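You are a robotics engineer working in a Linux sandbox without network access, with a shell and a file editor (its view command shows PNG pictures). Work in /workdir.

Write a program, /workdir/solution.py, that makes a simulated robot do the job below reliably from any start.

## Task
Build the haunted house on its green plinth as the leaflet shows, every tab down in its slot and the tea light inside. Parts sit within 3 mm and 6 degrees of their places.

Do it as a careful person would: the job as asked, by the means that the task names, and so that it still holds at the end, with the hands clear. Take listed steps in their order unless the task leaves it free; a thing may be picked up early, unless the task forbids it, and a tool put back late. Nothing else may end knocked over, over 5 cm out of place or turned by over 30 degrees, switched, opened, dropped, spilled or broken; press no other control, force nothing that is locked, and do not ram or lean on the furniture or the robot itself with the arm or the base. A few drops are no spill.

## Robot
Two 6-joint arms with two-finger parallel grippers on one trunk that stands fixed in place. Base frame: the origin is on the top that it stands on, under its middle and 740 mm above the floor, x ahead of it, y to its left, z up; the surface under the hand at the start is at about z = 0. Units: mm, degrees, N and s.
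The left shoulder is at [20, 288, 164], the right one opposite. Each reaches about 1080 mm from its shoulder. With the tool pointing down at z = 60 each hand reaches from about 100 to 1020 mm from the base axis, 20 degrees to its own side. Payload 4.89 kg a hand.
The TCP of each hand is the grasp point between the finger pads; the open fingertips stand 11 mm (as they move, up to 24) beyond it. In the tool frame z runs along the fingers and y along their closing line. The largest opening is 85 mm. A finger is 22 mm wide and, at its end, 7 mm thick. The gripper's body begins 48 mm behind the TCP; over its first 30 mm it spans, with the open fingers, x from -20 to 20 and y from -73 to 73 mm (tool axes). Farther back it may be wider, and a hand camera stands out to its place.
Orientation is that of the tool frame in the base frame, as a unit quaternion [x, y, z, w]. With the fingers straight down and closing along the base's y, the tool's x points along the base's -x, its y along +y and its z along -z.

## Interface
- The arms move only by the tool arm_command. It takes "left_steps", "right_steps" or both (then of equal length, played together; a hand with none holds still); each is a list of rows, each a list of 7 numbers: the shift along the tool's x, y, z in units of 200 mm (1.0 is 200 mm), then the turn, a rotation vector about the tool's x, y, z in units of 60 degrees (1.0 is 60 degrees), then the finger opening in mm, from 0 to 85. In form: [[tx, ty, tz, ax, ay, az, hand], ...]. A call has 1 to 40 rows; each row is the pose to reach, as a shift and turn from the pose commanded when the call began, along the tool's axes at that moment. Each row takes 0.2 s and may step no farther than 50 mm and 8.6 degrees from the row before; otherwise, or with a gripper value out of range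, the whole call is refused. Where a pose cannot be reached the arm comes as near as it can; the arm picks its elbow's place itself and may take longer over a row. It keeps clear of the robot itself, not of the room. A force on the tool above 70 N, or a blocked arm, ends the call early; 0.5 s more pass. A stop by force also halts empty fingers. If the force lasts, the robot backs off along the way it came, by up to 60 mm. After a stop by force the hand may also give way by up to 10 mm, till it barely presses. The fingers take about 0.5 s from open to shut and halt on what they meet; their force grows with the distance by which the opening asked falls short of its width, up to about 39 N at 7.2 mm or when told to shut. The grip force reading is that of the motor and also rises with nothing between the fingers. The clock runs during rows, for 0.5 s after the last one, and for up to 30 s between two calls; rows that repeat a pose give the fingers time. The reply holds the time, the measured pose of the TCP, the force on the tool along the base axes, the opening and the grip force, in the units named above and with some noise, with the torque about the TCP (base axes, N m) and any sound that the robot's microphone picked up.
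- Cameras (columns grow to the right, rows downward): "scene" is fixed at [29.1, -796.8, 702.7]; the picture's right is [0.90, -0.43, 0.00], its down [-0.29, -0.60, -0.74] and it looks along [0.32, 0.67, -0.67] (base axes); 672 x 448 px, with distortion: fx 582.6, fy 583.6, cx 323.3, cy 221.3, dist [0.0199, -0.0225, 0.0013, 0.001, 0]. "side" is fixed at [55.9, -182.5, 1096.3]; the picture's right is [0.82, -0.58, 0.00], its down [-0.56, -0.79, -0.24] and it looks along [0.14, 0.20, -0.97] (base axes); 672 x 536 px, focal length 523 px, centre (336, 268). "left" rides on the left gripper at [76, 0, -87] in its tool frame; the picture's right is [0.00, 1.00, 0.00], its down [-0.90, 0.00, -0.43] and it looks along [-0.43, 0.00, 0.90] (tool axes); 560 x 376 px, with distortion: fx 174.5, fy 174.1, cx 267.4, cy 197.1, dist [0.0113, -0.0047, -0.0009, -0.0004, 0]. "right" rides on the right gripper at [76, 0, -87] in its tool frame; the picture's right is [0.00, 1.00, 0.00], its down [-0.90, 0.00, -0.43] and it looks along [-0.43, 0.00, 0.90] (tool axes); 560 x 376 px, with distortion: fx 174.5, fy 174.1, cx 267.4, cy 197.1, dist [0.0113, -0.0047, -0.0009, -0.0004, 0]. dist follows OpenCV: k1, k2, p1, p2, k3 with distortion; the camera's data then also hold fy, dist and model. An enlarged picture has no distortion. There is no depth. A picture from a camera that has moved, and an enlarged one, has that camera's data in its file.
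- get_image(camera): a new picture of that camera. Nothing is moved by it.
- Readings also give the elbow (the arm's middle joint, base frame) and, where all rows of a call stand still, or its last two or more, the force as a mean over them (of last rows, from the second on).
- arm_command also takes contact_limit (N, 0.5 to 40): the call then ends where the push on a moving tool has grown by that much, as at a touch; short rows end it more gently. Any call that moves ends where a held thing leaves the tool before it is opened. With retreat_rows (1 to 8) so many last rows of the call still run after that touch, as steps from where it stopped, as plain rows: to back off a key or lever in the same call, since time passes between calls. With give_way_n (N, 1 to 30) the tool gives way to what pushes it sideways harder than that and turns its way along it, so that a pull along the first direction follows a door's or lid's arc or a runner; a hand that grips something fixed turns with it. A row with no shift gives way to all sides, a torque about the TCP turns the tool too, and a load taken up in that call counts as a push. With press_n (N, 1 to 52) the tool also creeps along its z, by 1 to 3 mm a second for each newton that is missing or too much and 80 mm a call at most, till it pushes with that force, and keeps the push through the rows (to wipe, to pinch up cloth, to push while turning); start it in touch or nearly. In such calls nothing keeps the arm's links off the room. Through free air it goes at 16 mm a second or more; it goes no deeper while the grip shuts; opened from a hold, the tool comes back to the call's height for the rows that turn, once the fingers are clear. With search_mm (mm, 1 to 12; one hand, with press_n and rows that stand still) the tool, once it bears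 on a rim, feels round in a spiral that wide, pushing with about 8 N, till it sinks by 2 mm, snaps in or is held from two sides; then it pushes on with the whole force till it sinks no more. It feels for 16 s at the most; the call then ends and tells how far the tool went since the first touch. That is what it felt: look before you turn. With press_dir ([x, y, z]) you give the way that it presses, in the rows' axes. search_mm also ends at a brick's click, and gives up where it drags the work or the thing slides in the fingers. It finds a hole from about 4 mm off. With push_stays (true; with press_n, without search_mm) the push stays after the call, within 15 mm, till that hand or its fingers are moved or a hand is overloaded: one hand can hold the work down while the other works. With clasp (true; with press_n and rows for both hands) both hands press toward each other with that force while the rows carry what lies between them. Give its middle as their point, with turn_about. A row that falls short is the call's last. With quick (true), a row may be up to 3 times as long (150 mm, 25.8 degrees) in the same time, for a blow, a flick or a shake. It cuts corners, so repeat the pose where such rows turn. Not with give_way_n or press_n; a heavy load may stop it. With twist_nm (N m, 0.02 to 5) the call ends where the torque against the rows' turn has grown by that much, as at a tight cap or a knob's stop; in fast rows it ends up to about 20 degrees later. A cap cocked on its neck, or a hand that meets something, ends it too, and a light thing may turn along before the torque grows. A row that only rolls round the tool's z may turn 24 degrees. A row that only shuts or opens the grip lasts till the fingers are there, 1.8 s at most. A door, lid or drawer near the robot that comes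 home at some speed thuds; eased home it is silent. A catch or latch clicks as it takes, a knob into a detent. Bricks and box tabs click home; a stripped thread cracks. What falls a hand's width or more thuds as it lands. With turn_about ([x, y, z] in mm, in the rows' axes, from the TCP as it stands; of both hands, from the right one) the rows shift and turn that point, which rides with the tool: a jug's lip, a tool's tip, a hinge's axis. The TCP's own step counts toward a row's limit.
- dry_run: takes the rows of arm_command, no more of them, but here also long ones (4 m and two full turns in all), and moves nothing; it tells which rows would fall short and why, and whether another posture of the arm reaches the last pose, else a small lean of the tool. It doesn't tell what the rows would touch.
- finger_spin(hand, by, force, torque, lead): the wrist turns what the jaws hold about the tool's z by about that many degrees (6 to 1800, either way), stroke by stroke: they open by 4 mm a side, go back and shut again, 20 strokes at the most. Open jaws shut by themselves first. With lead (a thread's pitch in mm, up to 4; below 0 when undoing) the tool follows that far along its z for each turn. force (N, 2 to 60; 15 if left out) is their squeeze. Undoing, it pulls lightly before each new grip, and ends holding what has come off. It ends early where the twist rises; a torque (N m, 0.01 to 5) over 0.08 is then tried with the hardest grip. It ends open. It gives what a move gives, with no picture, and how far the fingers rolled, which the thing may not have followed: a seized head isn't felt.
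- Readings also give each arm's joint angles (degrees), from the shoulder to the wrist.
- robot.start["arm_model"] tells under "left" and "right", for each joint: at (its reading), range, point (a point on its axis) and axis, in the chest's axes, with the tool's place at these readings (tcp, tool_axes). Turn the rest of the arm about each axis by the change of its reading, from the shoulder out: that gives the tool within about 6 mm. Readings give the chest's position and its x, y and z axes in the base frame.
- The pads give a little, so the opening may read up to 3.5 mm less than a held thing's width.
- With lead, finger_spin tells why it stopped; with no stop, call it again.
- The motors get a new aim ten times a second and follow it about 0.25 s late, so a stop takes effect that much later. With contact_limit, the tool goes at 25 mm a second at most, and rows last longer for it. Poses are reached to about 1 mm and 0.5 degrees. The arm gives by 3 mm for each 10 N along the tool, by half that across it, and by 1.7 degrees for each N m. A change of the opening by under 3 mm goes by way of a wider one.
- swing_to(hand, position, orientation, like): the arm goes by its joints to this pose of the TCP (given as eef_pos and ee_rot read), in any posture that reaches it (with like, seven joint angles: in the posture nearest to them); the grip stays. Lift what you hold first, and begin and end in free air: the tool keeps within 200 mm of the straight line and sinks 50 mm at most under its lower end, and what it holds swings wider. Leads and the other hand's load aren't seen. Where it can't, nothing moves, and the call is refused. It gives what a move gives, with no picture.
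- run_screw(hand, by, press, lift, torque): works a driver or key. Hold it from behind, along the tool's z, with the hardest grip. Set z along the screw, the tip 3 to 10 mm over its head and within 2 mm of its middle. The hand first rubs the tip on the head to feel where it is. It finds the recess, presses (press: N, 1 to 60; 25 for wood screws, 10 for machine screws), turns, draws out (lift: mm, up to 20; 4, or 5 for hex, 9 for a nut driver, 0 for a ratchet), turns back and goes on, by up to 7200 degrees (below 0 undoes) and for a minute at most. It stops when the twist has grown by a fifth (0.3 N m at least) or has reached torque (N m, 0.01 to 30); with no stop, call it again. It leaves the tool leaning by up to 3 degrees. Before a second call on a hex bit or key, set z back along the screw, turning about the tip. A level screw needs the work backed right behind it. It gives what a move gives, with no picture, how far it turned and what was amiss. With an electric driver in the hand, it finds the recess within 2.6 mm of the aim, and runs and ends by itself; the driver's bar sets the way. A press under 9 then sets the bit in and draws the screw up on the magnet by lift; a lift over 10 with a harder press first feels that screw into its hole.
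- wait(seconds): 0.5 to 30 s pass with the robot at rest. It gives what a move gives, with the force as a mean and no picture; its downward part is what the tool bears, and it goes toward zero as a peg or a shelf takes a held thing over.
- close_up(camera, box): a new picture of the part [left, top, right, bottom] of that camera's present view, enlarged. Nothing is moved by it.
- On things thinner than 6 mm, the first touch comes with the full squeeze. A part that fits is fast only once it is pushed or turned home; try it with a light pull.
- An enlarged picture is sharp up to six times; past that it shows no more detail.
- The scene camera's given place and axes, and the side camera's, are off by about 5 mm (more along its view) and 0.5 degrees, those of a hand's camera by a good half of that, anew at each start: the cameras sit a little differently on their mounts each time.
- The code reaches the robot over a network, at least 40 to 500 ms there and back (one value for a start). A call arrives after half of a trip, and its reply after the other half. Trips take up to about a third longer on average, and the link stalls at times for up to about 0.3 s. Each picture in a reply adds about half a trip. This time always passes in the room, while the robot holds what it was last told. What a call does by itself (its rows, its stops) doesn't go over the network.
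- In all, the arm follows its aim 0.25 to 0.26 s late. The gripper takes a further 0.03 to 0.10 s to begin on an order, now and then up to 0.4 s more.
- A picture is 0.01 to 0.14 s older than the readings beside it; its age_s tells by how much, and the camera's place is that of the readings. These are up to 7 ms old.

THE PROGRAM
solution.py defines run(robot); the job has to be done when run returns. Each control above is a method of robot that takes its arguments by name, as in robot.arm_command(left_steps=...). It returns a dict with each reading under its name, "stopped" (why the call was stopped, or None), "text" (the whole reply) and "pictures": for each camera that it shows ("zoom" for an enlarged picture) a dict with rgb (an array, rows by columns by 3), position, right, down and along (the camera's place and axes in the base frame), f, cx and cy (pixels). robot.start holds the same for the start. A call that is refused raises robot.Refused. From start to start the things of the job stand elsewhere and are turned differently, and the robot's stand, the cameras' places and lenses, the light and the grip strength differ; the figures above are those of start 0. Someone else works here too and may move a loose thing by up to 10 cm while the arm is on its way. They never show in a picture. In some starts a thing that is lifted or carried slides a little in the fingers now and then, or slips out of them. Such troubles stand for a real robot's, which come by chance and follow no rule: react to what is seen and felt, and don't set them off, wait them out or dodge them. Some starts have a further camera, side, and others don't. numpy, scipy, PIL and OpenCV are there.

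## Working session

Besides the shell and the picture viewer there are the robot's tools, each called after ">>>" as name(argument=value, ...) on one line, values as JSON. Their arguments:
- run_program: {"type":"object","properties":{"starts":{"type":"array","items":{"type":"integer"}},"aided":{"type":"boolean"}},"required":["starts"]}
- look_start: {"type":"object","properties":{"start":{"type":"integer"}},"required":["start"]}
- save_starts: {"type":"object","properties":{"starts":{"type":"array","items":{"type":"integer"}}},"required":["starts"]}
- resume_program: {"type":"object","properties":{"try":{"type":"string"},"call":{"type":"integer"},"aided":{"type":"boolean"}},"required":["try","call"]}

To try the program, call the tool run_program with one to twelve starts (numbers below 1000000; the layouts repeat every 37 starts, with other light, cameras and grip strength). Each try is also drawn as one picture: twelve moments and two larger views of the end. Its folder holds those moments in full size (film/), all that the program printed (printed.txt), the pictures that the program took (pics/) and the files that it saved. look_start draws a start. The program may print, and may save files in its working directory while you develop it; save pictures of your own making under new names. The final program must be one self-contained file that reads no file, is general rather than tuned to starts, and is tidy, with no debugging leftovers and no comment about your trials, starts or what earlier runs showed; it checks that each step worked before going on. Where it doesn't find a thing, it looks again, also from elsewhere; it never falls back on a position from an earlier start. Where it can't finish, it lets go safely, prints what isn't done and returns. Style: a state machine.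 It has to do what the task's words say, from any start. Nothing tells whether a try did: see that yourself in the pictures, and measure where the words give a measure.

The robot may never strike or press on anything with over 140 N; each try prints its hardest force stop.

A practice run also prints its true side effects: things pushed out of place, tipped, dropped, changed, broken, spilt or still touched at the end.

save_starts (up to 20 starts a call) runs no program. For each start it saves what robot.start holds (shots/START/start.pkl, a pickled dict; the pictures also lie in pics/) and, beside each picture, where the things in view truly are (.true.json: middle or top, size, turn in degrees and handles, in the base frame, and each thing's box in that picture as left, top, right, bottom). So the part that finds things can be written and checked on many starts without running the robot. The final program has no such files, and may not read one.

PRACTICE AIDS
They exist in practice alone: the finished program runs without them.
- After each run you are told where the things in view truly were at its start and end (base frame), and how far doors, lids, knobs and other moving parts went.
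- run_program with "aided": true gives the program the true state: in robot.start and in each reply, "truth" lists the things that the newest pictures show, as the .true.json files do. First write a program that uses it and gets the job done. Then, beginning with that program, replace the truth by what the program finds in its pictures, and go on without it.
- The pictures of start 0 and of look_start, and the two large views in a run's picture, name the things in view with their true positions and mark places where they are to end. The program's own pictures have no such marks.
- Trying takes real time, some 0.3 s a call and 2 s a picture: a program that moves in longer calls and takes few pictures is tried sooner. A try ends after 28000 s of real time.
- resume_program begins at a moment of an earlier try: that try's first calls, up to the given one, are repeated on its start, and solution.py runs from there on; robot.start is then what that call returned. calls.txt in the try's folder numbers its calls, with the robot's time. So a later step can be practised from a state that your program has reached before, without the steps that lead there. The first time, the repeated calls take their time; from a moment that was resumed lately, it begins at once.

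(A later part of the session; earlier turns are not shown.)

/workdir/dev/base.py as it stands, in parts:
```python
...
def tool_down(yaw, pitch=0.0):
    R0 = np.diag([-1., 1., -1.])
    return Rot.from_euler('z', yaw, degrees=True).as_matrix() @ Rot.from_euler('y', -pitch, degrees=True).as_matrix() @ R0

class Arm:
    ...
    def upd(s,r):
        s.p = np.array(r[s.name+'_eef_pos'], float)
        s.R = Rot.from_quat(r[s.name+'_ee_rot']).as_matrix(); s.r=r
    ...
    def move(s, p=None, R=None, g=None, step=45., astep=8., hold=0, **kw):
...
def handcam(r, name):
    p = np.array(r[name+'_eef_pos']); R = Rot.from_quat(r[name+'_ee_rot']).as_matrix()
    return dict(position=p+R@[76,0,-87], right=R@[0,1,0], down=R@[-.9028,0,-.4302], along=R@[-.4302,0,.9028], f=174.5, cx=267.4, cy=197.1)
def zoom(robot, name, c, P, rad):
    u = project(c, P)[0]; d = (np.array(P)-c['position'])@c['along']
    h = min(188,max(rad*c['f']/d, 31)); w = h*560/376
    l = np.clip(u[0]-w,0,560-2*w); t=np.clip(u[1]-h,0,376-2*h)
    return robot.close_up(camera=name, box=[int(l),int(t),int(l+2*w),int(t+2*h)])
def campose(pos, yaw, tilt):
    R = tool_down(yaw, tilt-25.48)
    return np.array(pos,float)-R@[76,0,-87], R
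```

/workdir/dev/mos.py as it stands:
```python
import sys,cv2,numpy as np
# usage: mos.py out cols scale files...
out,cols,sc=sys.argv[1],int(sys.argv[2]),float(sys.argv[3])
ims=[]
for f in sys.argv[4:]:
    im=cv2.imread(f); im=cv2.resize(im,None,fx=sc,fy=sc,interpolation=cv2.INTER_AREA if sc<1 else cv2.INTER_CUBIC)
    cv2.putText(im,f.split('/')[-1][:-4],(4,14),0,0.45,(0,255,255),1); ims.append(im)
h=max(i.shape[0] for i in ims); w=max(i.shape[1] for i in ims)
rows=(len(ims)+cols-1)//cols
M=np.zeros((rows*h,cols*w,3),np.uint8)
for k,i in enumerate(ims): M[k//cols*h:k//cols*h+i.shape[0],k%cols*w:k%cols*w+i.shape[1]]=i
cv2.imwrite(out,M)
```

```bash
cd /workdir; cat >> dev/base.py <<'E'
def fine(A,p,R,tol=.35,n=8):
    p=np.array(p,float)
    A.move(p,R,hold=1)
    for k in range(n):
        e=A.p-p
        if np.linalg.norm(e[:2])<tol and abs(e[2])<1.2: break
        A.move(p,R,hold=1)
def axes(yaw):
    a=np.radians(yaw); return np.array([np.cos(a),np.sin(a),0]),np.array([-np.sin(a),np.cos(a),0])
def tr(r,n):
    return [(t['centre'],t['yaw'],t['tilt']) for t in r.get('truth',[]) if t['name']==n]
E
cat > dev/e6.py <<'E'
def run(robot):
    L, R = Arm(robot,'left'), Arm(robot,'right')
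    a,b=axes(-76); pc=np.array([309.5,-36.6,23.6])
    p,Rm=campose([330,-170,200],90,95)
    R.move([330,-200,330],tool_down(90,30)); rb=R.move(p,Rm,hold=2); c=handcam(rb,'right')
    for name,q,slot,yaw,off in (('back gable',[310,350],(-22,61.5),-76,(0,0)),('door gable',[310,230],(-22,-13.5),-76,(0.5,1.0))):
        L.move([*q,230],tool_down(-90),25)
        fine(L,[*q,165],tool_down(-90),.6)
        L.move([*q,127],tool_down(-90),step=8); fine(L,[*q,124],tool_down(-90),.5)
        r=L.move(g=0); gz=L.p[2]-16; print('grip',L.p,r['left_opening'])
        L.move(L.p+[0,0,22],step=4); L.move([*q,260],hold=1)
        r=robot.close_up(camera='left',box=[200,100,340,194]); r=robot.close_up(camera='left',box=[200,170,340,264])
        if name=='back gable':
            r=L.move([330,50,270],tool_down(-90),hold=2)
            zoom(robot,'right',c,L.p-[0,0,gz],15)
            r=L.move([330,50,270],tool_down(-45),hold=2)
            zoom(robot,'right',c,L.p-[0,0,gz],15)
            r=L.move([330,50,270],tool_down(0),hold=2)
            zoom(robot,'right',c,L.p-[0,0,gz],15)
            R.move([330,-300,300],tool_down(90,30))
        t=pc+a*(slot[0]+off[0])+b*(slot[1]+off[1])+[0,0,gz]
        L.move([t[0],t[1],280],tool_down(yaw))
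        L.move(t+[0,0,30],tool_down(yaw),step=20)
        fine(L,t+[0,0,16],tool_down(yaw),.3)
        robot.get_image(camera='left'); robot.close_up(camera='left',box=[170,70,370,204])
        r=robot.arm_command(left_steps=[[0,0,0,0,0,0,0]]*8,press_n=5); L.upd(r); print(r['text']); print('rel',(L.p-t)@a,(L.p-t)@b,(L.p-t)[2])
        if (L.p-t)[2]>2:
            r=robot.arm_command(left_steps=[[0,0,0,0,0,0,0]]*8,press_n=8,search_mm=2.5); L.upd(r); print(r['text']); print('rel',(L.p-t)@a,(L.p-t)@b,(L.p-t)[2])
        r=robot.close_up(camera='left',box=[170,70,370,204]); print(tr(r,name),tr(r,'house plinth'))
        L.move(g=20); L.move(L.p+[0,0,40],step=10); L.move(L.p+[0,0,100],hold=1)
        r=robot.close_up(camera='left',box=[170,70,370,204]); print(tr(r,name),tr(r,'house plinth'))
E
cat dev/base.py dev/e6.py > solution.py
```

```text
(no output)
```

>>> run_program(starts=[3], aided=true)

```text
start 3: the program ran to its end; ended at 81 s after 70 calls; force stops 0; side effects: none; picture: runs/009_start3/film.png
truly, at the start (base frame, mm): house plinth middle [309.0, -37.0, 15.0], turned -76.0 degrees; back gable middle [310.0, 350.0, 67.0], turned -90.0 degrees; side wall middle [236.0, 350.0, 44.0], turned -90.0 degrees; door gable middle [310.0, 230.0, 67.0], turned -90.0 degrees; bare tree middle [310.0, -365.0, 54.0], turned -90.0 degrees; ghost figure middle [310.0, -448.0, 41.0], turned -90.0 degrees; gravestone middle [236.0, -450.0, 32.0], turned -90.0 degrees; picket fence middle [236.0, -368.0, 27.0], turned -90.0 degrees; side wall middle [236.0, 230.0, 44.0], turned -90.0 degrees; battery tea light middle [164.0, -92.0, 18.0], turned 12.0 degrees; house roof middle [273.0, -245.0, 56.0], turned -90.0 degrees; purple t-shirt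 middle [482.0, -455.0, 36.0], its own corners (two of the hem, then the upper outer ends) [[483.0, -375.0, 2.0], [493.0, -447.0, 2.0], [390.0, -502.0, 1.0], [565.0, -400.0, 1.0]], the middle of its top edge [469.0, -537.0, 5.0], 19% lying open; haunted house leaflet middle [599.0, -10.0, 133.0], turned -83.0 degrees; figure holder middle [273.0, -330.0, 8.0], turned -90.0 degrees; orange t-shirt middle [478.0, 375.0, 36.0], its own corners (two of the hem, then the upper outer ends) [[477.0, 296.0, 2.0], [467.0, 368.0, 2.0], [570.0, 422.0, 1.0], [395.0, 320.0, 1.0]], the middle of its top edge [491.0, 457.0, 5.0], 20% lying open; wall holder middle [273.0, 250.0, 8.0], turned -90.0 degrees
truly, at the end (base frame, mm): house plinth middle [309.0, -37.0, 15.0], turned -76.0 degrees; back gable middle [364.0, 0.0, 75.0], turned -76.0 degrees; side wall middle [236.0, 350.0, 44.0], turned -90.0 degrees; door gable middle [378.0, 230.0, 12.0], turned -90.0 degrees; bare tree middle [310.0, -365.0, 54.0], turned -90.0 degrees; ghost figure middle [310.0, -448.0, 41.0], turned -90.0 degrees; gravestone middle [236.0, -450.0, 32.0], turned -90.0 degrees; picket fence middle [236.0, -368.0, 27.0], turned -90.0 degrees; side wall middle [236.0, 230.0, 44.0], turned -90.0 degrees; battery tea light middle [164.0, -92.0, 18.0], turned 12.0 degrees; house roof middle [273.0, -245.0, 56.0], turned -90.0 degrees; figure holder middle [273.0, -330.0, 8.0], turned -90.0 degrees; purple t-shirt middle [482.0, -455.0, 36.0], its own corners (two of the hem, then the upper outer ends) [[483.0, -375.0, 2.0], [493.0, -447.0, 2.0], [390.0, -502.0, 1.0], [565.0, -400.0, 1.0]], the middle of its top edge [469.0, -537.0, 5.0], 19% lying open; haunted house leaflet middle [599.0, -10.0, 133.0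], turned -83.0 degrees; wall holder middle [273.0, 250.0, 8.0], turned -90.0 degrees
 err [ 0.9 -0.8 -2.2] [0. 0. 0.] F [-0.4, -0.1, 0.4] op 0.0 None 62.9
left to [292.2 -18.8 280. ] err [ 18.73 247.86 -22.2 ] [  0.07   0.09 -13.68] F [-0.4, 0.4, 0.6] op 0.0 stopped in row 1 (left hand): the held thing left the tool; the commanded pose is now the measured one 64.0
left to [292.2 -18.8 162.2] err [ 0.13  0.76 -0.6 ] [ 0.09 -0.07 -0.19] F [0.4, -0.4, -0.2] op 0.0 None 67.4
left to [292.2 -18.8 148.2] err [-1.07 -1.14  0.6 ] [ 0.09 -0.07  0.38] F [0.3, -0.3, -0.7] op 0.0 None 68.4
left to [292.2 -18.8 148.2] err [ 0.43 -0.24  1.  ] [ 0.09 -0.07 -0.19] F [-0.7, 0.4, -0.1] op 0.0 None 69.4
left to [292.2 -18.8 148.2] err [ 0.43 -0.14  0.  ] [-0.25  0.05 -0.19] F [-0.1, -0.9, -0.4] op 0.0 None 70.4
left to [292.2 -18.8 148.2] err [ 0.33 -0.24 -1.3 ] [ 0.09 -0.07  0.29] F [-0.5, 0.9, -0.2] op 0.0 None 71.4
left to [292.2 -18.8 148.2] err [0.53 0.86 1.1 ] [ 0.09 -0.07 -0.19] F [-0.1, 0.2, 0.1] op 0.0 None 72.4
left to [292.2 -18.8 148.2] err [-0.37  0.86 -1.4 ] [ 0.09 -0.07 -0.19] F [0.1, -0.1, 0.4] op 0.0 None 73.4
left to [292.2 -18.8 148.2] err [-0.27 -0.04 -0.3 ] [-0.31  0.53  0.29] F [-0.9, 0.2, 0.2] op 0.0 None 74.5
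time_s: 76.9
left_eef_pos: [292.0, -18.8, 133.5]
left_ee_rot: [0.614, 0.79, -0.005, -0.002]
left_ft_force: [-0.5, 0.8, -0.7]
left_mean force: [0.14, 0.07, 0.0]
left_moment: [-0.01, -0.03, -0.02]
left_opening: 0.0
left_grasp_force: 30.5
left_joint angles: [46.2, 6.4, 0.0, 116.1, 122.4, 89.4, -29.5]
left_elbow: [88.2, 379.6, 584.5]
right_eef_pos: [330.0, -302.9, 303.6]
right_ee_rot: [0.684, -0.682, -0.182, -0.185]
right_ft_force: [0.2, -0.7, 0.4]
right_mean force: [-0.06, -0.08, -0.1]
right_moment: [-0.01, -0.02, -0.02]
right_opening: 85.2
right_grasp_force: 0.0
right_joint angles: [-30.8, -36.5, 0.0, 121.3, 68.4, 64.4, -124.7]
right_elbow: [-155.1, -284.8, 504.4]
left joints allow a turn about the tool's z of: [140.0, -200.0]
chest position: [-0.1, -0.1, 164.0]
chest axes: [[1.0, 0.0, 0.0], [0.0, 1.0, 0.0], [0.0, 0.0, 1.0]]
rel -0.004897100706935473 -0.1739654681559018 1.3000000000000114
[([378.0, 230.0, 12.0], -90.0, 98)] [([309.0, -37.0, 15.0], -76.0, 0)]
left to [292.  -18.8 133.5] err [ 0.1 -0.1  0.1] [0. 0. 0.] F [0.9, -0.3, -0.1] op 20.1 None 78.1
left to [292.1 -18.9 173.6] err [-1.2  0.1 -0.3] [-0.07 -0.09  0.  ] F [0.9, 0.0, 0.2] op 20.1 None 79.7
left to [290.9 -18.8 273.3] err [-0.3  1.2 -1.7] [ 0.07  0.09 -0.  ] F [0.0, -0.1, 1.0] op 20.1 None 81.1
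[([378.0, 230.0, 12.0], -90.0, 98)] [([309.0, -37.0, 15.0], -76.0, 0)]
```

```bash
cd /workdir; d=$(ls -d runs/* | tail -1); grep -v '^right_\|^chest\|elbow\|^left joints\|joint ang' $d/printed.txt | cut -c1-400; python3 dev/mos.py /tmp/m.png 4 0.85 $(ls $d/pics/*.png | grep -v /000)
```

```text
right to [ 330. -200.  330.] err [-0.9 -0.7 -0.7] [ 0.1  -0.21 -0.14] F [0.3, 0.8, -0.5] op 85.2 None 3.0
right to [330.  -61.9 240.8] err [-0.1   0.31 -1.26] [-0.07  0.4  -0.01] F [-0.6, 0.9, 0.3] op 85.2 None 5.0
left to [310. 350. 230.] err [ 0.3  0.5 -0.6] [ 0.   -0.16  0.08] F [0.4, 0.0, -0.2] op 25.2 None 8.0
left to [310. 350. 165.] err [0.5 1.5 1. ] [ 0.08  0.08 -0.4 ] F [-0.3, 0.8, -0.1] op 25.2 None 9.2
left to [310. 350. 165.] err [-0.4 -0.5  0.1] [0.08 0.08 0.08] F [0.1, 0.5, 0.2] op 25.2 None 10.2
left to [310. 350. 165.] err [-0.4 -0.5  0.2] [0.08 0.08 0.08] F [-0.4, 1.2, 0.6] op 25.2 None 11.2
left to [310. 350. 165.] err [ 0.5 -0.5 -0.9] [-0.41  0.08  0.16] F [0.2, -0.3, 0.1] op 25.2 None 12.2
left to [310. 350. 165.] err [ 0.  -0.1 -0.6] [0.08 0.08 0.08] F [0.5, 0.4, -0.6] op 25.2 None 13.2
left to [310. 350. 127.] err [0.7 1.1 0.9] [ 0.08 -0.24 -0.4 ] F [-0.7, -0.8, 0.3] op 25.2 None 14.9
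left to [310. 350. 124.] err [ 0.6 -0.5 -1. ] [ 0.08 -0.24  0.16] F [0.8, -0.2, 0.5] op 25.2 None 15.9
left to [310. 350. 124.] err [-1.3 -0.6  0. ] [0.08 0.24 0.16] F [0.8, 0.6, 1.0] op 25.2 None 17.0
left to [310. 350. 124.] err [0.5 0.5 0.2] [0.08 0.24 0.16] F [-0.6, -0.1, -0.4] op 25.2 None 18.0
left to [310. 350. 124.] err [-0.5 -0.1  0. ] [-0.41 -0.24 -0.32] F [0.5, -0.4, 0.6] op 25.2 None 19.0
left to [310. 350. 124.] err [-0.3 -0.2  0. ] [0.08 0.24 0.08] F [-0.4, 0.4, 0.1] op 25.2 None 20.0
left to [309.7 349.8 124. ] err [-0.1  0.   0. ] [0. 0. 0.] F [-0.2, -0.4, 0.9] op 4.7 None 21.0
grip [309.6 349.8 124. ] 4.7
left to [309.6 349.8 146. ] err [ 0.6 -0.3  1. ] [0. 0. 0.] F [-0.1, 0.2, -1.0] op 4.7 None 22.8
left to [310. 350. 260.] err [-2.1 -0.8  1. ] [0. 0. 0.] F [-1.0, 0.2, -0.2] op 4.7 None 24.2
left to [330.  50. 270.] err [-1.3  0.6 -2.1] [ 0.24 -0.41  0.16] F [0.9, -0.5, -0.5] op 4.7 None 26.9
left to [330.  50. 270.] err [2.9 0.3 1.2] [-0.06  0.15 -0.28] F [-0.7, -0.1, 0.1] op 4.7 None 29.3
left to [330.  50. 270.] err [-0.6 -0.2 -1.5] [-0.11  0.11  0.  ] F [-0.4, -0.5, 0.1] op 4.7 None 31.8
right to [ 330. -300.  300.] err [ 0.2 -3.   3.4] [ 0.49 -0.22  0.19] F [0.2, -0.9, 0.3] op 85.2 None 33.8
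left to [363.9  -0.4 280. ] err [-1.35  0.78  0.8 ] [-0.25  0.05 -0.03] F [0.0, -0.6, -1.8] op 4.7 None 36.4
left to [363.9  -0.4 161.6] err [-0.05  1.18 -0.1 ] [ 0.02 -0.16  0.06] F [0.2, 0.7, 0.0] op 4.7 None 38.3
left to [363.9  -0.4 147.6] err [-0.15 -0.02 -0.4 ] [ 0.02 -0.16  0.06] F [-0.3, 1.1, 0.0] op 4.7 None 39.3
time_s: 41.8
left_eef_pos: [363.9, -0.5, 132.7]
left_ee_rot: [0.615, 0.788, 0.001, 0.0]
left_ft_force: [0.1, 0.3, -0.2]
left_mean force: [0.1, -0.01, -0.38]
left_moment: [0.0, 0.01, 0.02]
left_opening: 4.7
left_grasp_force: 34.7
rel 0.13287540205843873 0.01746794056218589 1.0999999999999943
[([364.0, 0.0, 76.0], -76.0, 0)] [([309.0, -37.0, 15.0], -76.0, 0)]
left to [363.9  -0.5 132.7] err [ 0.  -0.1  0.1] [0. 0. 0.] F [0.4, 0.3, 0.4] op 20.2 None 42.9
left to [363.9  -0.6 172.8] err [-1.2 -1.6 -0.4] [-0.07 -0.09 -0.  ] F [-0.5, 0.3, 0.7] op 20.2 None 44.4
left to [362.7  -2.2 272.4] err [ 0.4  0.4 -0.8] [0.07 0.09 0.  ] F [0.1, 0.1, 0.2] op 20.2 None 45.8
[([364.0, 0.0, 75.0], -76.0, 0)] [([309.0, -37.0, 15.0], -76.0, 0)]
left to [310. 230. 230.] err [-1.3 -3.6  0.2] [-0.    0.16 -0.16] F [0.3, 0.8, -0.6] op 24.8 None 47.9
left to [310. 230. 165.] err [1.7 2.1 3.1] [ 0.08 -0.08  0.32] F [0.0, 0.0, -0.4] op 24.8 None 49.1
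left to [310. 230. 165.] err [-0.4  1.  -0.8] [ 0.08 -0.08 -0.16] F [-0.3, 0.4, -0.1] op 24.8 None 50.1
left to [310. 230. 165.] err [-0.4  0.2 -0.1] [ 0.08 -0.08 -0.16] F [0.6, -0.2, -0.1] op 24.8 None 51.1
left to [310. 230. 127.] err [ 0.7  1.5 -1. ] [0.24 0.08 0.32] F [0.0, 0.3, -1.3] op 24.8 None 52.7
left to [310. 230. 124.] err [ 0.7 -0.4  0.3] [-0.41  0.08 -0.16] F [0.8, -0.9, 0.3] op 24.8 None 53.7
left to [310. 230. 124.] err [-0.5  0.3 -0.8] [ 0.08 -0.08 -0.16] F [-0.1, 0.0, -0.3] op 24.8 None 54.7
left to [310. 230. 124.] err [-0.5 -0.7  0.6] [0.08 0.08 0.32] F [-0.3, 0.1, -0.9] op 24.8 None 55.7
left to [310. 230. 124.] err [0.4 0.4 0.4] [ 0.16  0.   -0.16] F [0.2, -0.4, 0.3] op 24.8 None 56.7
left to [310. 230. 124.] err [-0.4  0.4 -0.4] [-0.41  0.08 -0.16] F [0.1, -1.5, -0.7] op 24.8 None 57.7
left to [310. 230. 124.] err [0.4 0.2 0.5] [0.16 0.   0.32] F [-1.1, -0.5, 0.5] op 24.8 None 58.7
left to [310.4 230.2 124.5] err [0.  0.  0.1] [-0.08  0.08  0.  ] F [0.2, -0.7, 0.4] op 4.7 None 59.7
grip [310.4 230.2 124.6] 4.7
left to [310.4 230.2 146.6] err [-0.1 -0.4 -0.1] [ 0.08 -0.08 -0.  ] F [1.1, 0.0, -0.1] op 4.7 None 61.5
left to [310. 230. 260.] err [ 0.9 -0.8 -2.2] [0. 0. 0.] F [-0.4, -0.1, 0.4] op 0.0 None 62.9
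left to [292.2 -18.8 280. ] err [ 18.73 247.86 -22.2 ] [  0.07   0.09 -13.68] F [-0.4, 0.4, 0.6] op 0.0 stopped in row 1 (left hand): the held thing left the tool; the commanded pose is now the measured one 64.0
left to [292.2 -18.8 162.2] err [ 0.13  0.76 -0.6 ] [ 0.09 -0.07 -0.19] F [0.4, -0.4, -0.2] op 0.0 None 67.4
left to [292.2 -18.8 148.2] err [-1.07 -1.14  0.6 ] [ 0.09 -0.07  0.38] F [0.3, -0.3, -0.7] op 0.0 None 68.4
left to [292.2 -18.8 148.2] err [ 0.43 -0.24  1.  ] [ 0.09 -0.07 -0.19] F [-0.7, 0.4, -0.1] op 0.0 None 69.4
left to [292.2 -18.8 148.2] err [ 0.43 -0.14  0.  ] [-0.25  0.05 -0.19] F [-0.1, -0.9, -0.4] op 0.0 None 70.4
left to [292.2 -18.8 148.2] err [ 0.33 -0.24 -1.3 ] [ 0.09 -0.07  0.29] F [-0.5, 0.9, -0.2] op 0.0 None 71.4
left to [292.2 -18.8 148.2] err [0.53 0.86 1.1 ] [ 0.09 -0.07 -0.19] F [-0.1, 0.2, 0.1] op 0.0 None 72.4
left to [292.2 -18.8 148.2] err [-0.37  0.86 -1.4 ] [ 0.09 -0.07 -0.19] F [0.1, -0.1, 0.4] op 0.0 None 73.4
left to [292.2 -18.8 148.2] err [-0.27 -0.04 -0.3 ] [-0.31  0.53  0.29] F [-0.9, 0.2, 0.2] op 0.0 None 74.5
time_s: 76.9
left_eef_pos: [292.0, -18.8, 133.5]
left_ee_rot: [0.614, 0.79, -0.005, -0.002]
left_ft_force: [-0.5, 0.8, -0.7]
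left_mean force: [0.14, 0.07, 0.0]
left_moment: [-0.01, -0.03, -0.02]
left_opening: 0.0
left_grasp_force: 30.5
rel -0.004897100706935473 -0.1739654681559018 1.3000000000000114
[([378.0, 230.0, 12.0], -90.0, 98)] [([309.0, -37.0, 15.0], -76.0, 0)]
left to [292.  -18.8 133.5] err [ 0.1 -0.1  0.1] [0. 0. 0.] F [0.9, -0.3, -0.1] op 20.1 None 78.1
left to [292.1 -18.9 173.6] err [-1.2  0.1 -0.3] [-0.07 -0.09  0.  ] F [0.9, 0.0, 0.2] op 20.1 None 79.7
left to [290.9 -18.8 273.3] err [-0.3  1.2 -1.7] [ 0.07  0.09 -0.  ] F [0.0, -0.1, 1.0] op 20.1 None 81.1
[([378.0, 230.0, 12.0], -90.0, 98)] [([309.0, -37.0, 15.0], -76.0, 0)]
```

View /tmp/m.png

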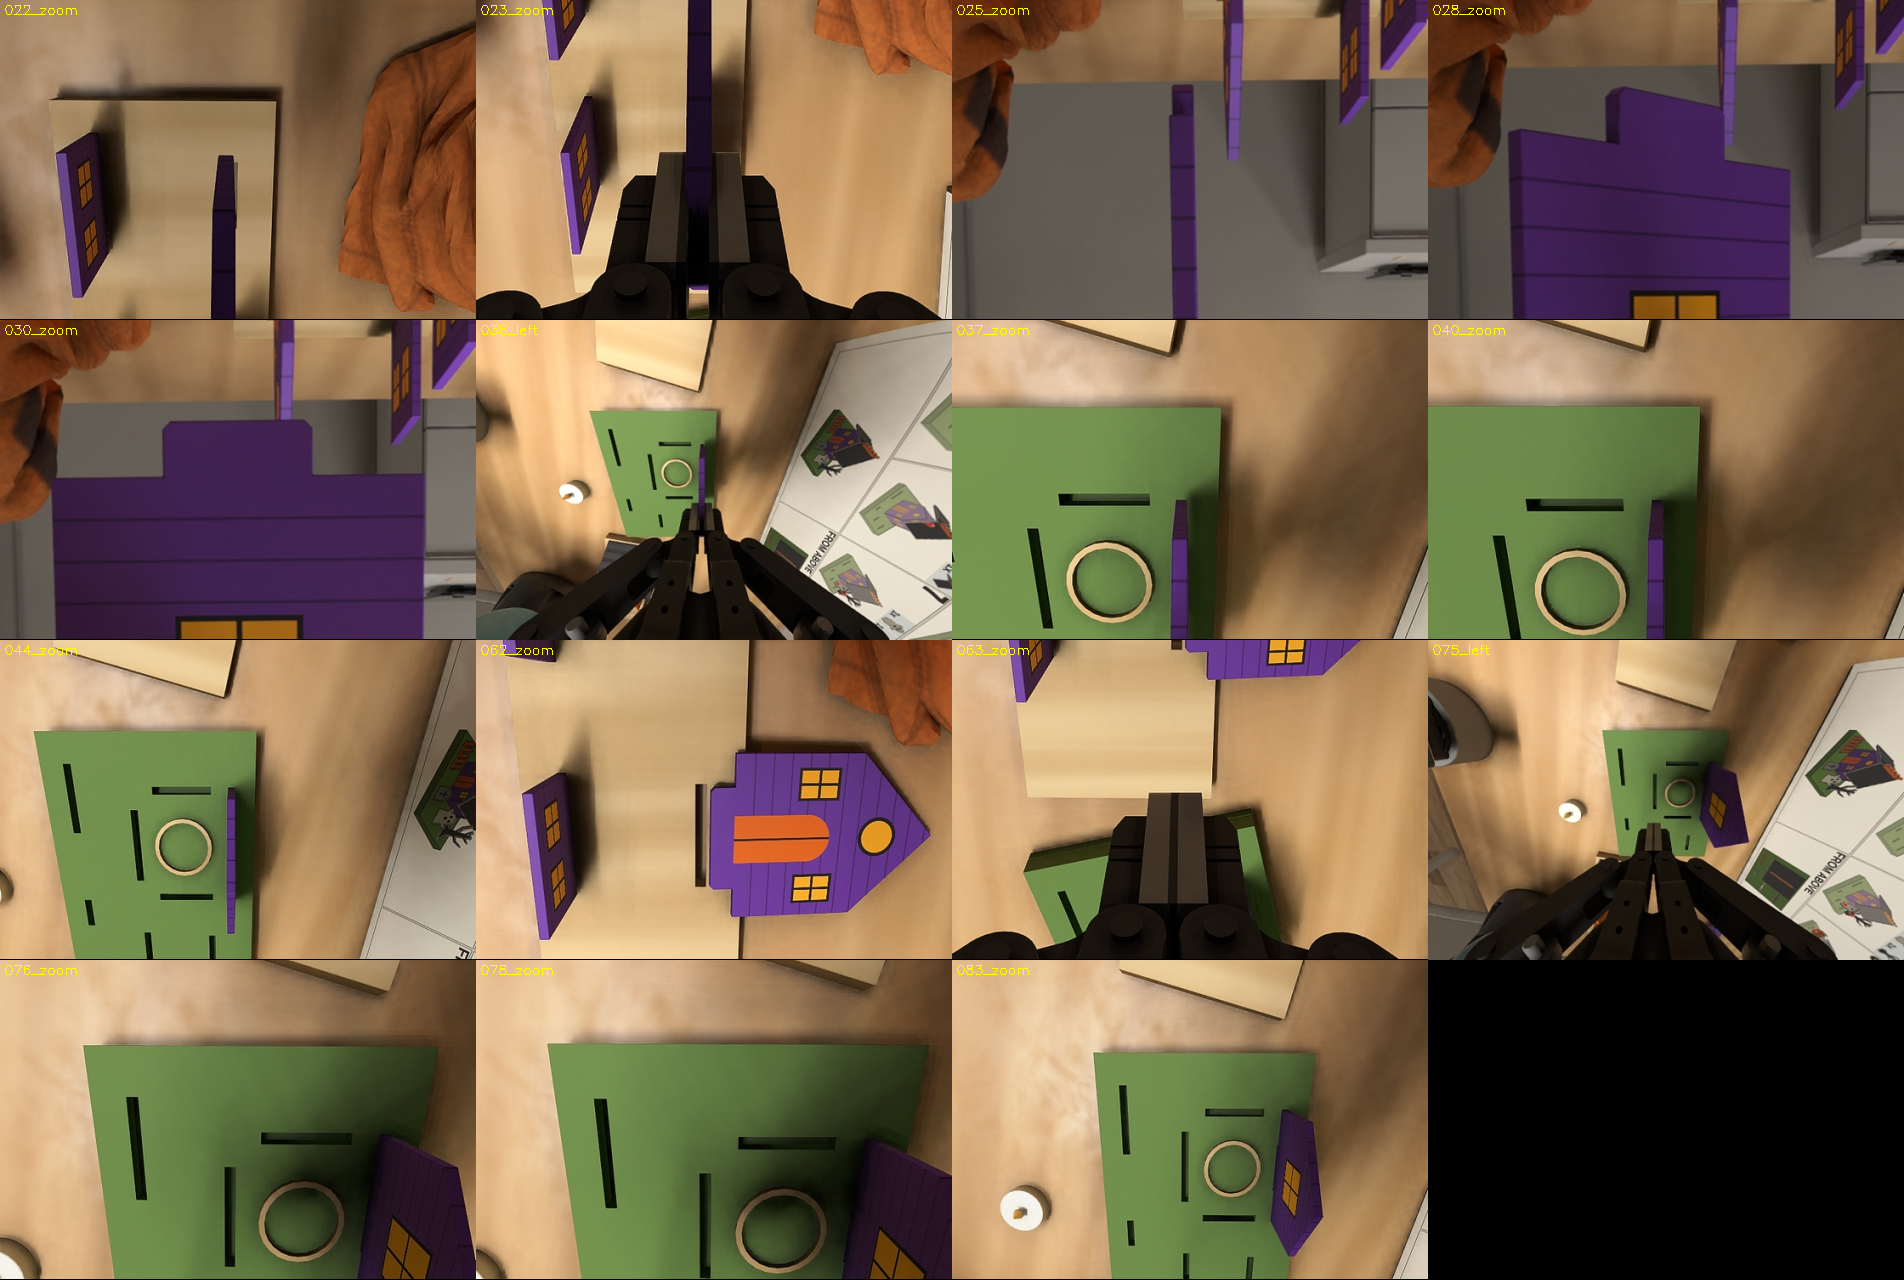

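```bash
cd /workdir; cat > dev/e7.py <<'E'
import time
def run(robot):
    L, R = Arm(robot,'left'), Arm(robot,'right')
    L.move([330,60,230],tool_down(-30),0,hold=1)
    def press(n,f,d=None,**kw):
        p0,R0,t0=L.p.copy(),L.R.copy(),L.r['time_s']
        if d is not None: kw['press_dir']=[float(v) for v in L.R.T@np.array(d)/np.linalg.norm(d)]
        r=robot.arm_command(left_steps=[[0,0,0,0,0,0,0]]*n,press_n=f,**kw); L.upd(r)
        print('press',n,f,d,'moved',L.p-p0,Rot.from_matrix(L.R@R0.T).as_rotvec(degrees=True),round(r['time_s']-t0,1),r['stopped'],[l for l in r['text'].split('\n') if not l.startswith(('left_','right_','chest','time','left joints'))])
    press(1,2); press(1,2); press(2,2); press(4,2); press(1,5); press(4,5); press(1,12); press(4,12)
    r=robot.wait(seconds=.5); print(np.array(r['left_eef_pos'])-L.p)
    L.move([330,60,230],tool_down(-30),hold=1)
    press(1,2,[.1,0,-1]); press(1,2,[0,.1,-1]); press(2,2,[0,-.1,-1]); press(4,2,[.03,.03,-1]);press(1,2,[0,0,1]);press(1,2,[1,0,0])
    # dry runs
    L.move([330,300,280],tool_down(0),hold=1); R.move([400,-500,300],tool_down(0),hold=1)
    rng=np.random.default_rng(int(robot.start['left_eef_pos'][0]))
    log=[]
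    for k in range(150):
        a=rng.uniform(-100,40); d=rng.uniform(120,270)
        p=np.array([60+d*np.cos(np.radians(a)),420+d*np.sin(np.radians(a)),rng.uniform(15,90)])
        az=np.radians(a+rng.normal()*50); lean=rng.choice([0,10,20,30,40])
        yaw=rng.uniform(-140,140)
        Rm=Rot.from_rotvec(np.radians(lean)*np.array([-np.sin(az),np.cos(az),0])).as_matrix()@tool_down(yaw)
        top=p*[1,1,0]+[0,0,260]
        g=float(rng.choice([20,50,85]))
        rows=L.rows(top,Rm,g,1000,400)
        for z in np.linspace(260,p[2],16)[1:]: rows+=L.rows(np.r_[p[:2],z],Rm,g,1000,400)
        r=robot.dry_run(left_steps=rows); log.append((p,Rm,g,r['text']))
    pickle.dump((log,L.r['left_joint angles'],L.p,L.R,robot.start['arm_model']),open('dry.pkl','wb'))
E
cat dev/base.py dev/e7.py > solution.py
```

```text
(no output)
```

>>> run_program(starts=[3,5], aided=true)

```text
start 3: the program ran to its end; ended at 37 s after 169 calls; force stops 0; side effects: none; picture: runs/010_start3/film.png
truly, at the start (base frame, mm): house plinth middle [309.0, -37.0, 15.0], turned -76.0 degrees; back gable middle [310.0, 350.0, 67.0], turned -90.0 degrees; side wall middle [236.0, 350.0, 44.0], turned -90.0 degrees; door gable middle [310.0, 230.0, 67.0], turned -90.0 degrees; bare tree middle [310.0, -365.0, 54.0], turned -90.0 degrees; ghost figure middle [310.0, -448.0, 41.0], turned -90.0 degrees; gravestone middle [236.0, -450.0, 32.0], turned -90.0 degrees; picket fence middle [236.0, -368.0, 27.0], turned -90.0 degrees; side wall middle [236.0, 230.0, 44.0], turned -90.0 degrees; battery tea light middle [164.0, -92.0, 18.0], turned 12.0 degrees; house roof middle [273.0, -245.0, 56.0], turned -90.0 degrees; purple t-shirt middle [482.0, -455.0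, 36.0], its own corners (two of the hem, then the upper outer ends) [[483.0, -375.0, 2.0], [493.0, -447.0, 2.0], [390.0, -502.0, 1.0], [565.0, -400.0, 1.0]], the middle of its top edge [469.0, -537.0, 5.0], 19% lying open; haunted house leaflet middle [599.0, -10.0, 133.0], turned -83.0 degrees; figure holder middle [273.0, -330.0, 8.0], turned -90.0 degrees; orange t-shirt middle [478.0, 375.0, 36.0], its own corners (two of the hem, then the upper outer ends) [[477.0, 296.0, 2.0], [467.0, 368.0, 2.0], [570.0, 422.0, 1.0], [395.0, 320.0, 1.0]], the middle of its top edge [491.0, 457.0, 5.0], 20% lying open; wall holder middle [273.0, 250.0, 8.0], turned -90.0 degrees
truly, at the end (base frame, mm): house plinth middle [309.0, -37.0, 15.0], turned -76.0 degrees; back gable middle [310.0, 350.0, 67.0], turned -90.0 degrees; side wall middle [236.0, 350.0, 44.0], turned -90.0 degrees; door gable middle [310.0, 230.0, 67.0], turned -90.0 degrees; bare tree middle [310.0, -365.0, 54.0], turned -90.0 degrees; ghost figure middle [310.0, -448.0, 41.0], turned -90.0 degrees; gravestone middle [236.0, -450.0, 32.0], turned -90.0 degrees; picket fence middle [236.0, -368.0, 27.0], turned -90.0 degrees; side wall middle [236.0, 230.0, 44.0], turned -90.0 degrees; battery tea light middle [164.0, -92.0, 18.0], turned 12.0 degrees; house roof middle [273.0, -245.0, 56.0], turned -90.0 degrees; purple t-shirt middle [482.0, -455.0, 36.0], its own corners (two of the hem, then the upper outer ends) [[483.0, -375.0, 2.0], [493.0, -447.0, 2.0], [390.0, -502.0, 1.0], [565.0, -400.0, 1.0]], the middle of its top edge [469.0, -537.0, 5.0], 19% lying open; wall holder middle [273.0, 250.0, 8.0], turned -90.0 degrees; orange t-shirt middle [478.0, 375.0, 36.0], its own corners (two of the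 hem, then the upper outer ends) [[477.0, 296.0, 2.0], [467.0, 368.0, 2.0], [570.0, 422.0, 1.0], [395.0, 320.0, 1.0]], the middle of its top edge [491.0, 457.0, 5.0], 20% lying open; figure holder middle [273.0, -330.0, 8.0], turned -90.0 degrees
left to [330.  60. 230.] err [ 2.1 -1.2  0.9] [-0.03 -0.11 -0.16] F [0.7, 0.9, 0.0] op 0.0 None 2.0
press 1 2 None moved [-0.2  0.   0.4] [-0.08  0.14 -0.  ] 0.8 None []
press 1 2 None moved [-0.2 -0.1 -1.3] [0. 0. 0.] 0.8 None []
press 2 2 None moved [ 0.1  0.  -1.2] [0. 0. 0.] 1.1 None []
press 4 2 None moved [ 0.  -0.2 -3. ] [0. 0. 0.] 1.4 None []
press 1 5 None moved [-0.1  0.1 -1.6] [0. 0. 0.] 0.8 None []
press 4 5 None moved [ 0.3 -0.2 -7. ] [0. 0. 0.] 1.4 None []
press 1 12 None moved [-0.1  0.1 -4.9] [0. 0. 0.] 0.8 None []
press 4 12 None moved [  0.3  -0.1 -17. ] [0. 0. 0.] 1.4 None []
[0.  0.1 0.1]
left to [330.  60. 230.] err [-1.8  0.8  0.8] [-0.14 -0.08 -0.13] F [0.6, -0.8, -0.3] op 0.0 None 12.6
press 1 2 [0.1, 0, -1] moved [-0.1  0.  -1.5] [ 0.03  0.11 -0.03] 0.7 None []
press 1 2 [0, 0.1, -1] moved [-0.1  0.1  0. ] [0. 0. 0.] 0.9 None []
press 2 2 [0, -0.1, -1] moved [ 0.4  0.  -1.4] [0. 0. 0.] 1.0 None []
press 4 2 [0.03, 0.03, -1] moved [-0.1 -0.2 -2.9] [0. 0. 0.] 1.4 None []
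press 1 2 [0, 0, 1] moved [0.  0.  0.1] [0. 0. 0.] 0.8 None []
press 1 2 [1, 0, 0] moved [0. 0. 0.] [0. 0. 0.] 0.8 None []
left to [330. 300. 280.] err [-2.8  1.4 -0.3] [ 0.34 -0.34  0.34] F [0.4, 0.3, -0.5] op 0.0 None 20.2
right to [ 400. -500.  300.] err [0.3 0.9 1.1] [-0.11 -0.11  0.11] F [-0.3, 0.1, 0.1] op 85.2 None 21.8

start 5: the program ran to its end; ended at 39 s after 169 calls; force stops 0; side effects: none; picture: runs/010_start5/film.png
truly, at the start (base frame, mm): house plinth middle [359.0, 1.0, 15.0], turned 172.0 degrees; back gable middle [310.0, 400.0, 67.0], turned -90.0 degrees; side wall middle [236.0, 400.0, 44.0], turned -90.0 degrees; door gable middle [310.0, 280.0, 67.0], turned -90.0 degrees; bare tree middle [310.0, -315.0, 54.0], turned -90.0 degrees; ghost figure middle [310.0, -398.0, 41.0], turned -90.0 degrees; gravestone middle [236.0, -400.0, 32.0], turned -90.0 degrees; picket fence middle [236.0, -318.0, 27.0], turned -90.0 degrees; side wall middle [236.0, 280.0, 44.0], turned -90.0 degrees; battery tea light middle [178.0, 146.0, 18.0], turned 24.0 degrees; house roof middle [334.0, -182.0, 48.0], turned 2.0 degrees; haunted house leaflet middle [597.0, -7.0, 133.0], turned -90.0 degrees; purple t-shirt middle [482.0, -405.0, 36.0], its own corners (two of the hem, then the upper outer ends) [[482.0, -325.0, 2.0], [493.0, -398.0, 2.0], [390.0, -452.0, 1.0], [565.0, -350.0, 1.0]], the middle of its top edge [469.0, -487.0, 5.0], 19% lying open; orange t-shirt middle [478.0, 425.0, 36.0], its own corners (two of the hem, then the upper outer ends) [[478.0, 345.0, 2.0], [467.0, 418.0, 2.0], [570.0, 472.0, 1.0], [395.0, 370.0, 1.0]], the middle of its top edge [491.0, 507.0, 5.0], 20% lying open
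truly, at the end (base frame, mm): house plinth middle [359.0, 1.0, 15.0], turned 172.0 degrees; back gable middle [310.0, 400.0, 67.0], turned -90.0 degrees; side wall middle [236.0, 400.0, 44.0], turned -90.0 degrees; door gable middle [310.0, 280.0, 67.0], turned -90.0 degrees; bare tree middle [310.0, -315.0, 54.0], turned -90.0 degrees; ghost figure middle [310.0, -398.0, 41.0], turned -90.0 degrees; gravestone middle [236.0, -400.0, 32.0], turned -90.0 degrees; picket fence middle [236.0, -318.0, 27.0], turned -90.0 degrees; side wall middle [236.0, 280.0, 44.0], turned -90.0 degrees; battery tea light middle [178.0, 146.0, 18.0], turned 24.0 degrees; house roof middle [334.0, -182.0, 48.0], turned 2.0 degrees; wall holder middle [273.0, 300.0, 8.0], turned -90.0 degrees; purple t-shirt middle [482.0, -405.0, 36.0], its own corners (two of the hem, then the upper outer ends) [[482.0, -325.0, 2.0], [493.0, -398.0, 2.0], [390.0, -452.0, 1.0], [565.0, -350.0, 1.0]], the middle of its top edge [469.0, -487.0, 5.0], 19% lying open; orange t-shirt middle [478.0, 425.0, 36.0], its own corners (two of the hem, then the upper outer ends) [[478.0, 345.0, 2.0], [467.0, 418.0, 2.0], [570.0, 472.0, 1.0], [395.0, 370.0, 1.0]], the middle of its top edge [491.0, 507.0, 5.0], 20% lying open; figure holder middle [273.0, -280.0, 8.0], turned -90.0 degrees; haunted house leaflet middle [597.0, -7.0, 133.0], turned -90.0 degrees
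left to [330.  60. 230.] err [-1.8  2.7 -0.7] [ 0.22 -0.06 -0.13] F [-0.2, 0.1, 0.2] op 0.1 None 2.2
press 1 2 None moved [0.4 0.  0. ] [-0.05  0.25  0.11] 0.8 None []
press 1 2 None moved [ 0.2  0.2 -1.1] [-0.    0.   -0.11] 0.8 None []
press 2 2 None moved [-0.3 -0.4 -1.4] [0. 0. 0.] 1.0 None []
press 4 2 None moved [ 0.2  0.  -2.8] [0. 0. 0.] 1.4 None []
press 1 5 None moved [ 0.   0.1 -2.1] [0. 0. 0.] 0.8 None []
press 4 5 None moved [ 0.1 -0.2 -7.4] [0. 0. 0.] 1.5 None []
press 1 12 None moved [-0.1  0.2 -4.2] [0. 0. 0.] 0.8 None []
press 4 12 None moved [  0.3   0.  -16.7] [0. 0. 0.] 1.4 None []
[-0.1  0.1  0. ]
left to [330.  60. 230.] err [-1.6  0.   0.8] [-0.33  0.09 -0.02] F [0.7, -0.1, -0.9] op 0.1 None 12.8
press 1 2 [0.1, 0, -1] moved [ 0.1 -0.2 -1.3] [-0.   -0.   -0.11] 0.8 None []
press 1 2 [0, 0.1, -1] moved [0.  0.1 0. ] [0. 0. 0.] 0.8 None []
press 2 2 [0, -0.1, -1] moved [ 0.2 -0.1 -1.7] [0. 0. 0.] 1.0 None []
press 4 2 [0.03, 0.03, -1] moved [-0.4 -0.1 -2.7] [0. 0. 0.] 1.4 None []
press 1 2 [0, 0, 1] moved [0.  0.  0.1] [0. 0. 0.] 0.8 None []
press 1 2 [1, 0, 0] moved [ 0.   0.  -0.1] [0. 0. 0.] 0.8 None []
left to [330. 300. 280.] err [-0.7  0.8 -1.7] [ 0.11 -0.11  0.46] F [0.1, 0.4, 0.7] op 0.1 None 20.4
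right to [ 400. -500.  300.] err [-1.6  0.3  1.1] [ 0.   -0.11  0.  ] F [0.0, -0.6, -0.5] op 85.2 None 22.5
```

```bash
cd /workdir; ls -l --time-style=full-iso runs/01[01]*/ | grep -v film; 
```

```text
runs/010_start3/:
total 1296
-rw-r--r-- 1 agent agent    3164 1970-01-01 00:00:00.000000000 +0000 calls.txt
-rw-r--r-- 1 agent agent   47199 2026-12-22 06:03:42.799611052 +0000 dry.pkl
drwxr-xr-x 2 agent agent    4096 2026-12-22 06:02:08.797902345 +0000 pics
-rw-r--r-- 1 agent agent    1338 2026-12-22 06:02:40.523769384 +0000 printed.txt
-rw-r--r-- 1 agent agent    4827 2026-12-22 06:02:08.245084748 +0000 solution.py

runs/010_start5/:
total 1316
-rw-r--r-- 1 agent agent    3164 1970-01-01 00:00:00.000000000 +0000 calls.txt
-rw-r--r-- 1 agent agent   44240 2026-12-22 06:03:42.107788623 +0000 dry.pkl
drwxr-xr-x 2 agent agent    4096 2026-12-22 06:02:10.984948494 +0000 pics
-rw-r--r-- 1 agent agent    1354 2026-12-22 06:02:40.667720235 +0000 printed.txt
-rw-r--r-- 1 agent agent    4827 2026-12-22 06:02:08.390556049 +0000 solution.py
```

```bash
cd /workdir; cat > dev/e8.py <<'E'
def run(robot):
    L, R = Arm(robot,'left'), Arm(robot,'right')
    log=[]
    def shot(tag,A,P,rad):
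        z=zoom(robot,A.name,handcam(A.r,A.name),P,rad)
        log.append((tag,A.name,{k:v for k,v in A.r.items() if k not in('pictures','truth')},z['pictures']['zoom'],z['truth'],L.p,L.R,R.p,R.R))
        pickle.dump(log,open('geo.pkl','wb'))
    def cam(A,pos,yaw,tilt,g=None):
        p,Rm=campose(pos,yaw,tilt); A.move(p,Rm,g,hold=2)
    R.move([380,-380,250],tool_down(90)); 
    cam(R,[385,-375,235],170,45); shot('fence',R,[236,-368,35],35); shot('grave',R,[236,-450,40],35); shot('tree',R,[310,-365,60],55); shot('ghost',R,[310,-448,50],45)
    shot('figs',R,[273,-350,30],130)
    R.move([380,-380,250],tool_down(90))
    cam(L,[390,140,240],130,45); shot('side',L,[236,230,50],50); shot('walls',L,[273,280,50],130)
    L.move([330,100,250],tool_down(0))
    cam(L,[200,20,150],-100,60); shot('tea',L,[164,-92,18],25)
    L.move([330,150,300],tool_down(-90,20))
    # roof
    R.move([273,-245,200],tool_down(90),25); fine(R,[273,-245,130],tool_down(90),.7); R.move([273,-245,106],step=5); R.move(g=0); print(R.p)
    R.move([273,-245,130],step=5); R.move([330,-60,290],tool_down(90),hold=1)
    cam(L,[330,190,240],-90,100)
    shot('roof_end',L,R.p+[0,0,-45],60)
    R.move([330,-60,290],tool_down(0),hold=1); shot('roof_side',L,R.p+[0,0,-45],60); shot('grip_side',L,R.p+[0,0,80],120)
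    R.move([330,-60,290],tool_down(90),hold=1); shot('grip_face',L,R.p+[0,0,60],100)
    R.move([330,-60,300],tool_down(90,45),hold=1); shot('roof_under',L,R.p+R.R[:,2]*50,70)
    R.move([330,-60,290],tool_down(90),hold=1)
    R.move([273,-245,200],tool_down(90)); R.move([273,-245,107],step=8); R.move(g=25); R.move([273,-245,200]);
    for g in (40,75):
        R.move([330,-60,260],tool_down(90),g,hold=2); shot('grip%d'%g,L,R.p+[0,0,60],100)
    R.move([330,-60,220],tool_down(0),hold=2); shot('grip_side2',L,R.p+[0,0,80],120)
    R.move([400,-400,300])
    cam(L,[300,100,350],-150,60); robot.get_image(camera='left'); shot('pole',L,[0,0,100],200)
    L.move([330,150,300],tool_down(-70,20))
    cam(L,[300,100,400],0,120); shot('shelf',L,[700,100,600],400)
E
cat dev/base.py dev/e8.py > solution.py
```

```text
(no output)
```

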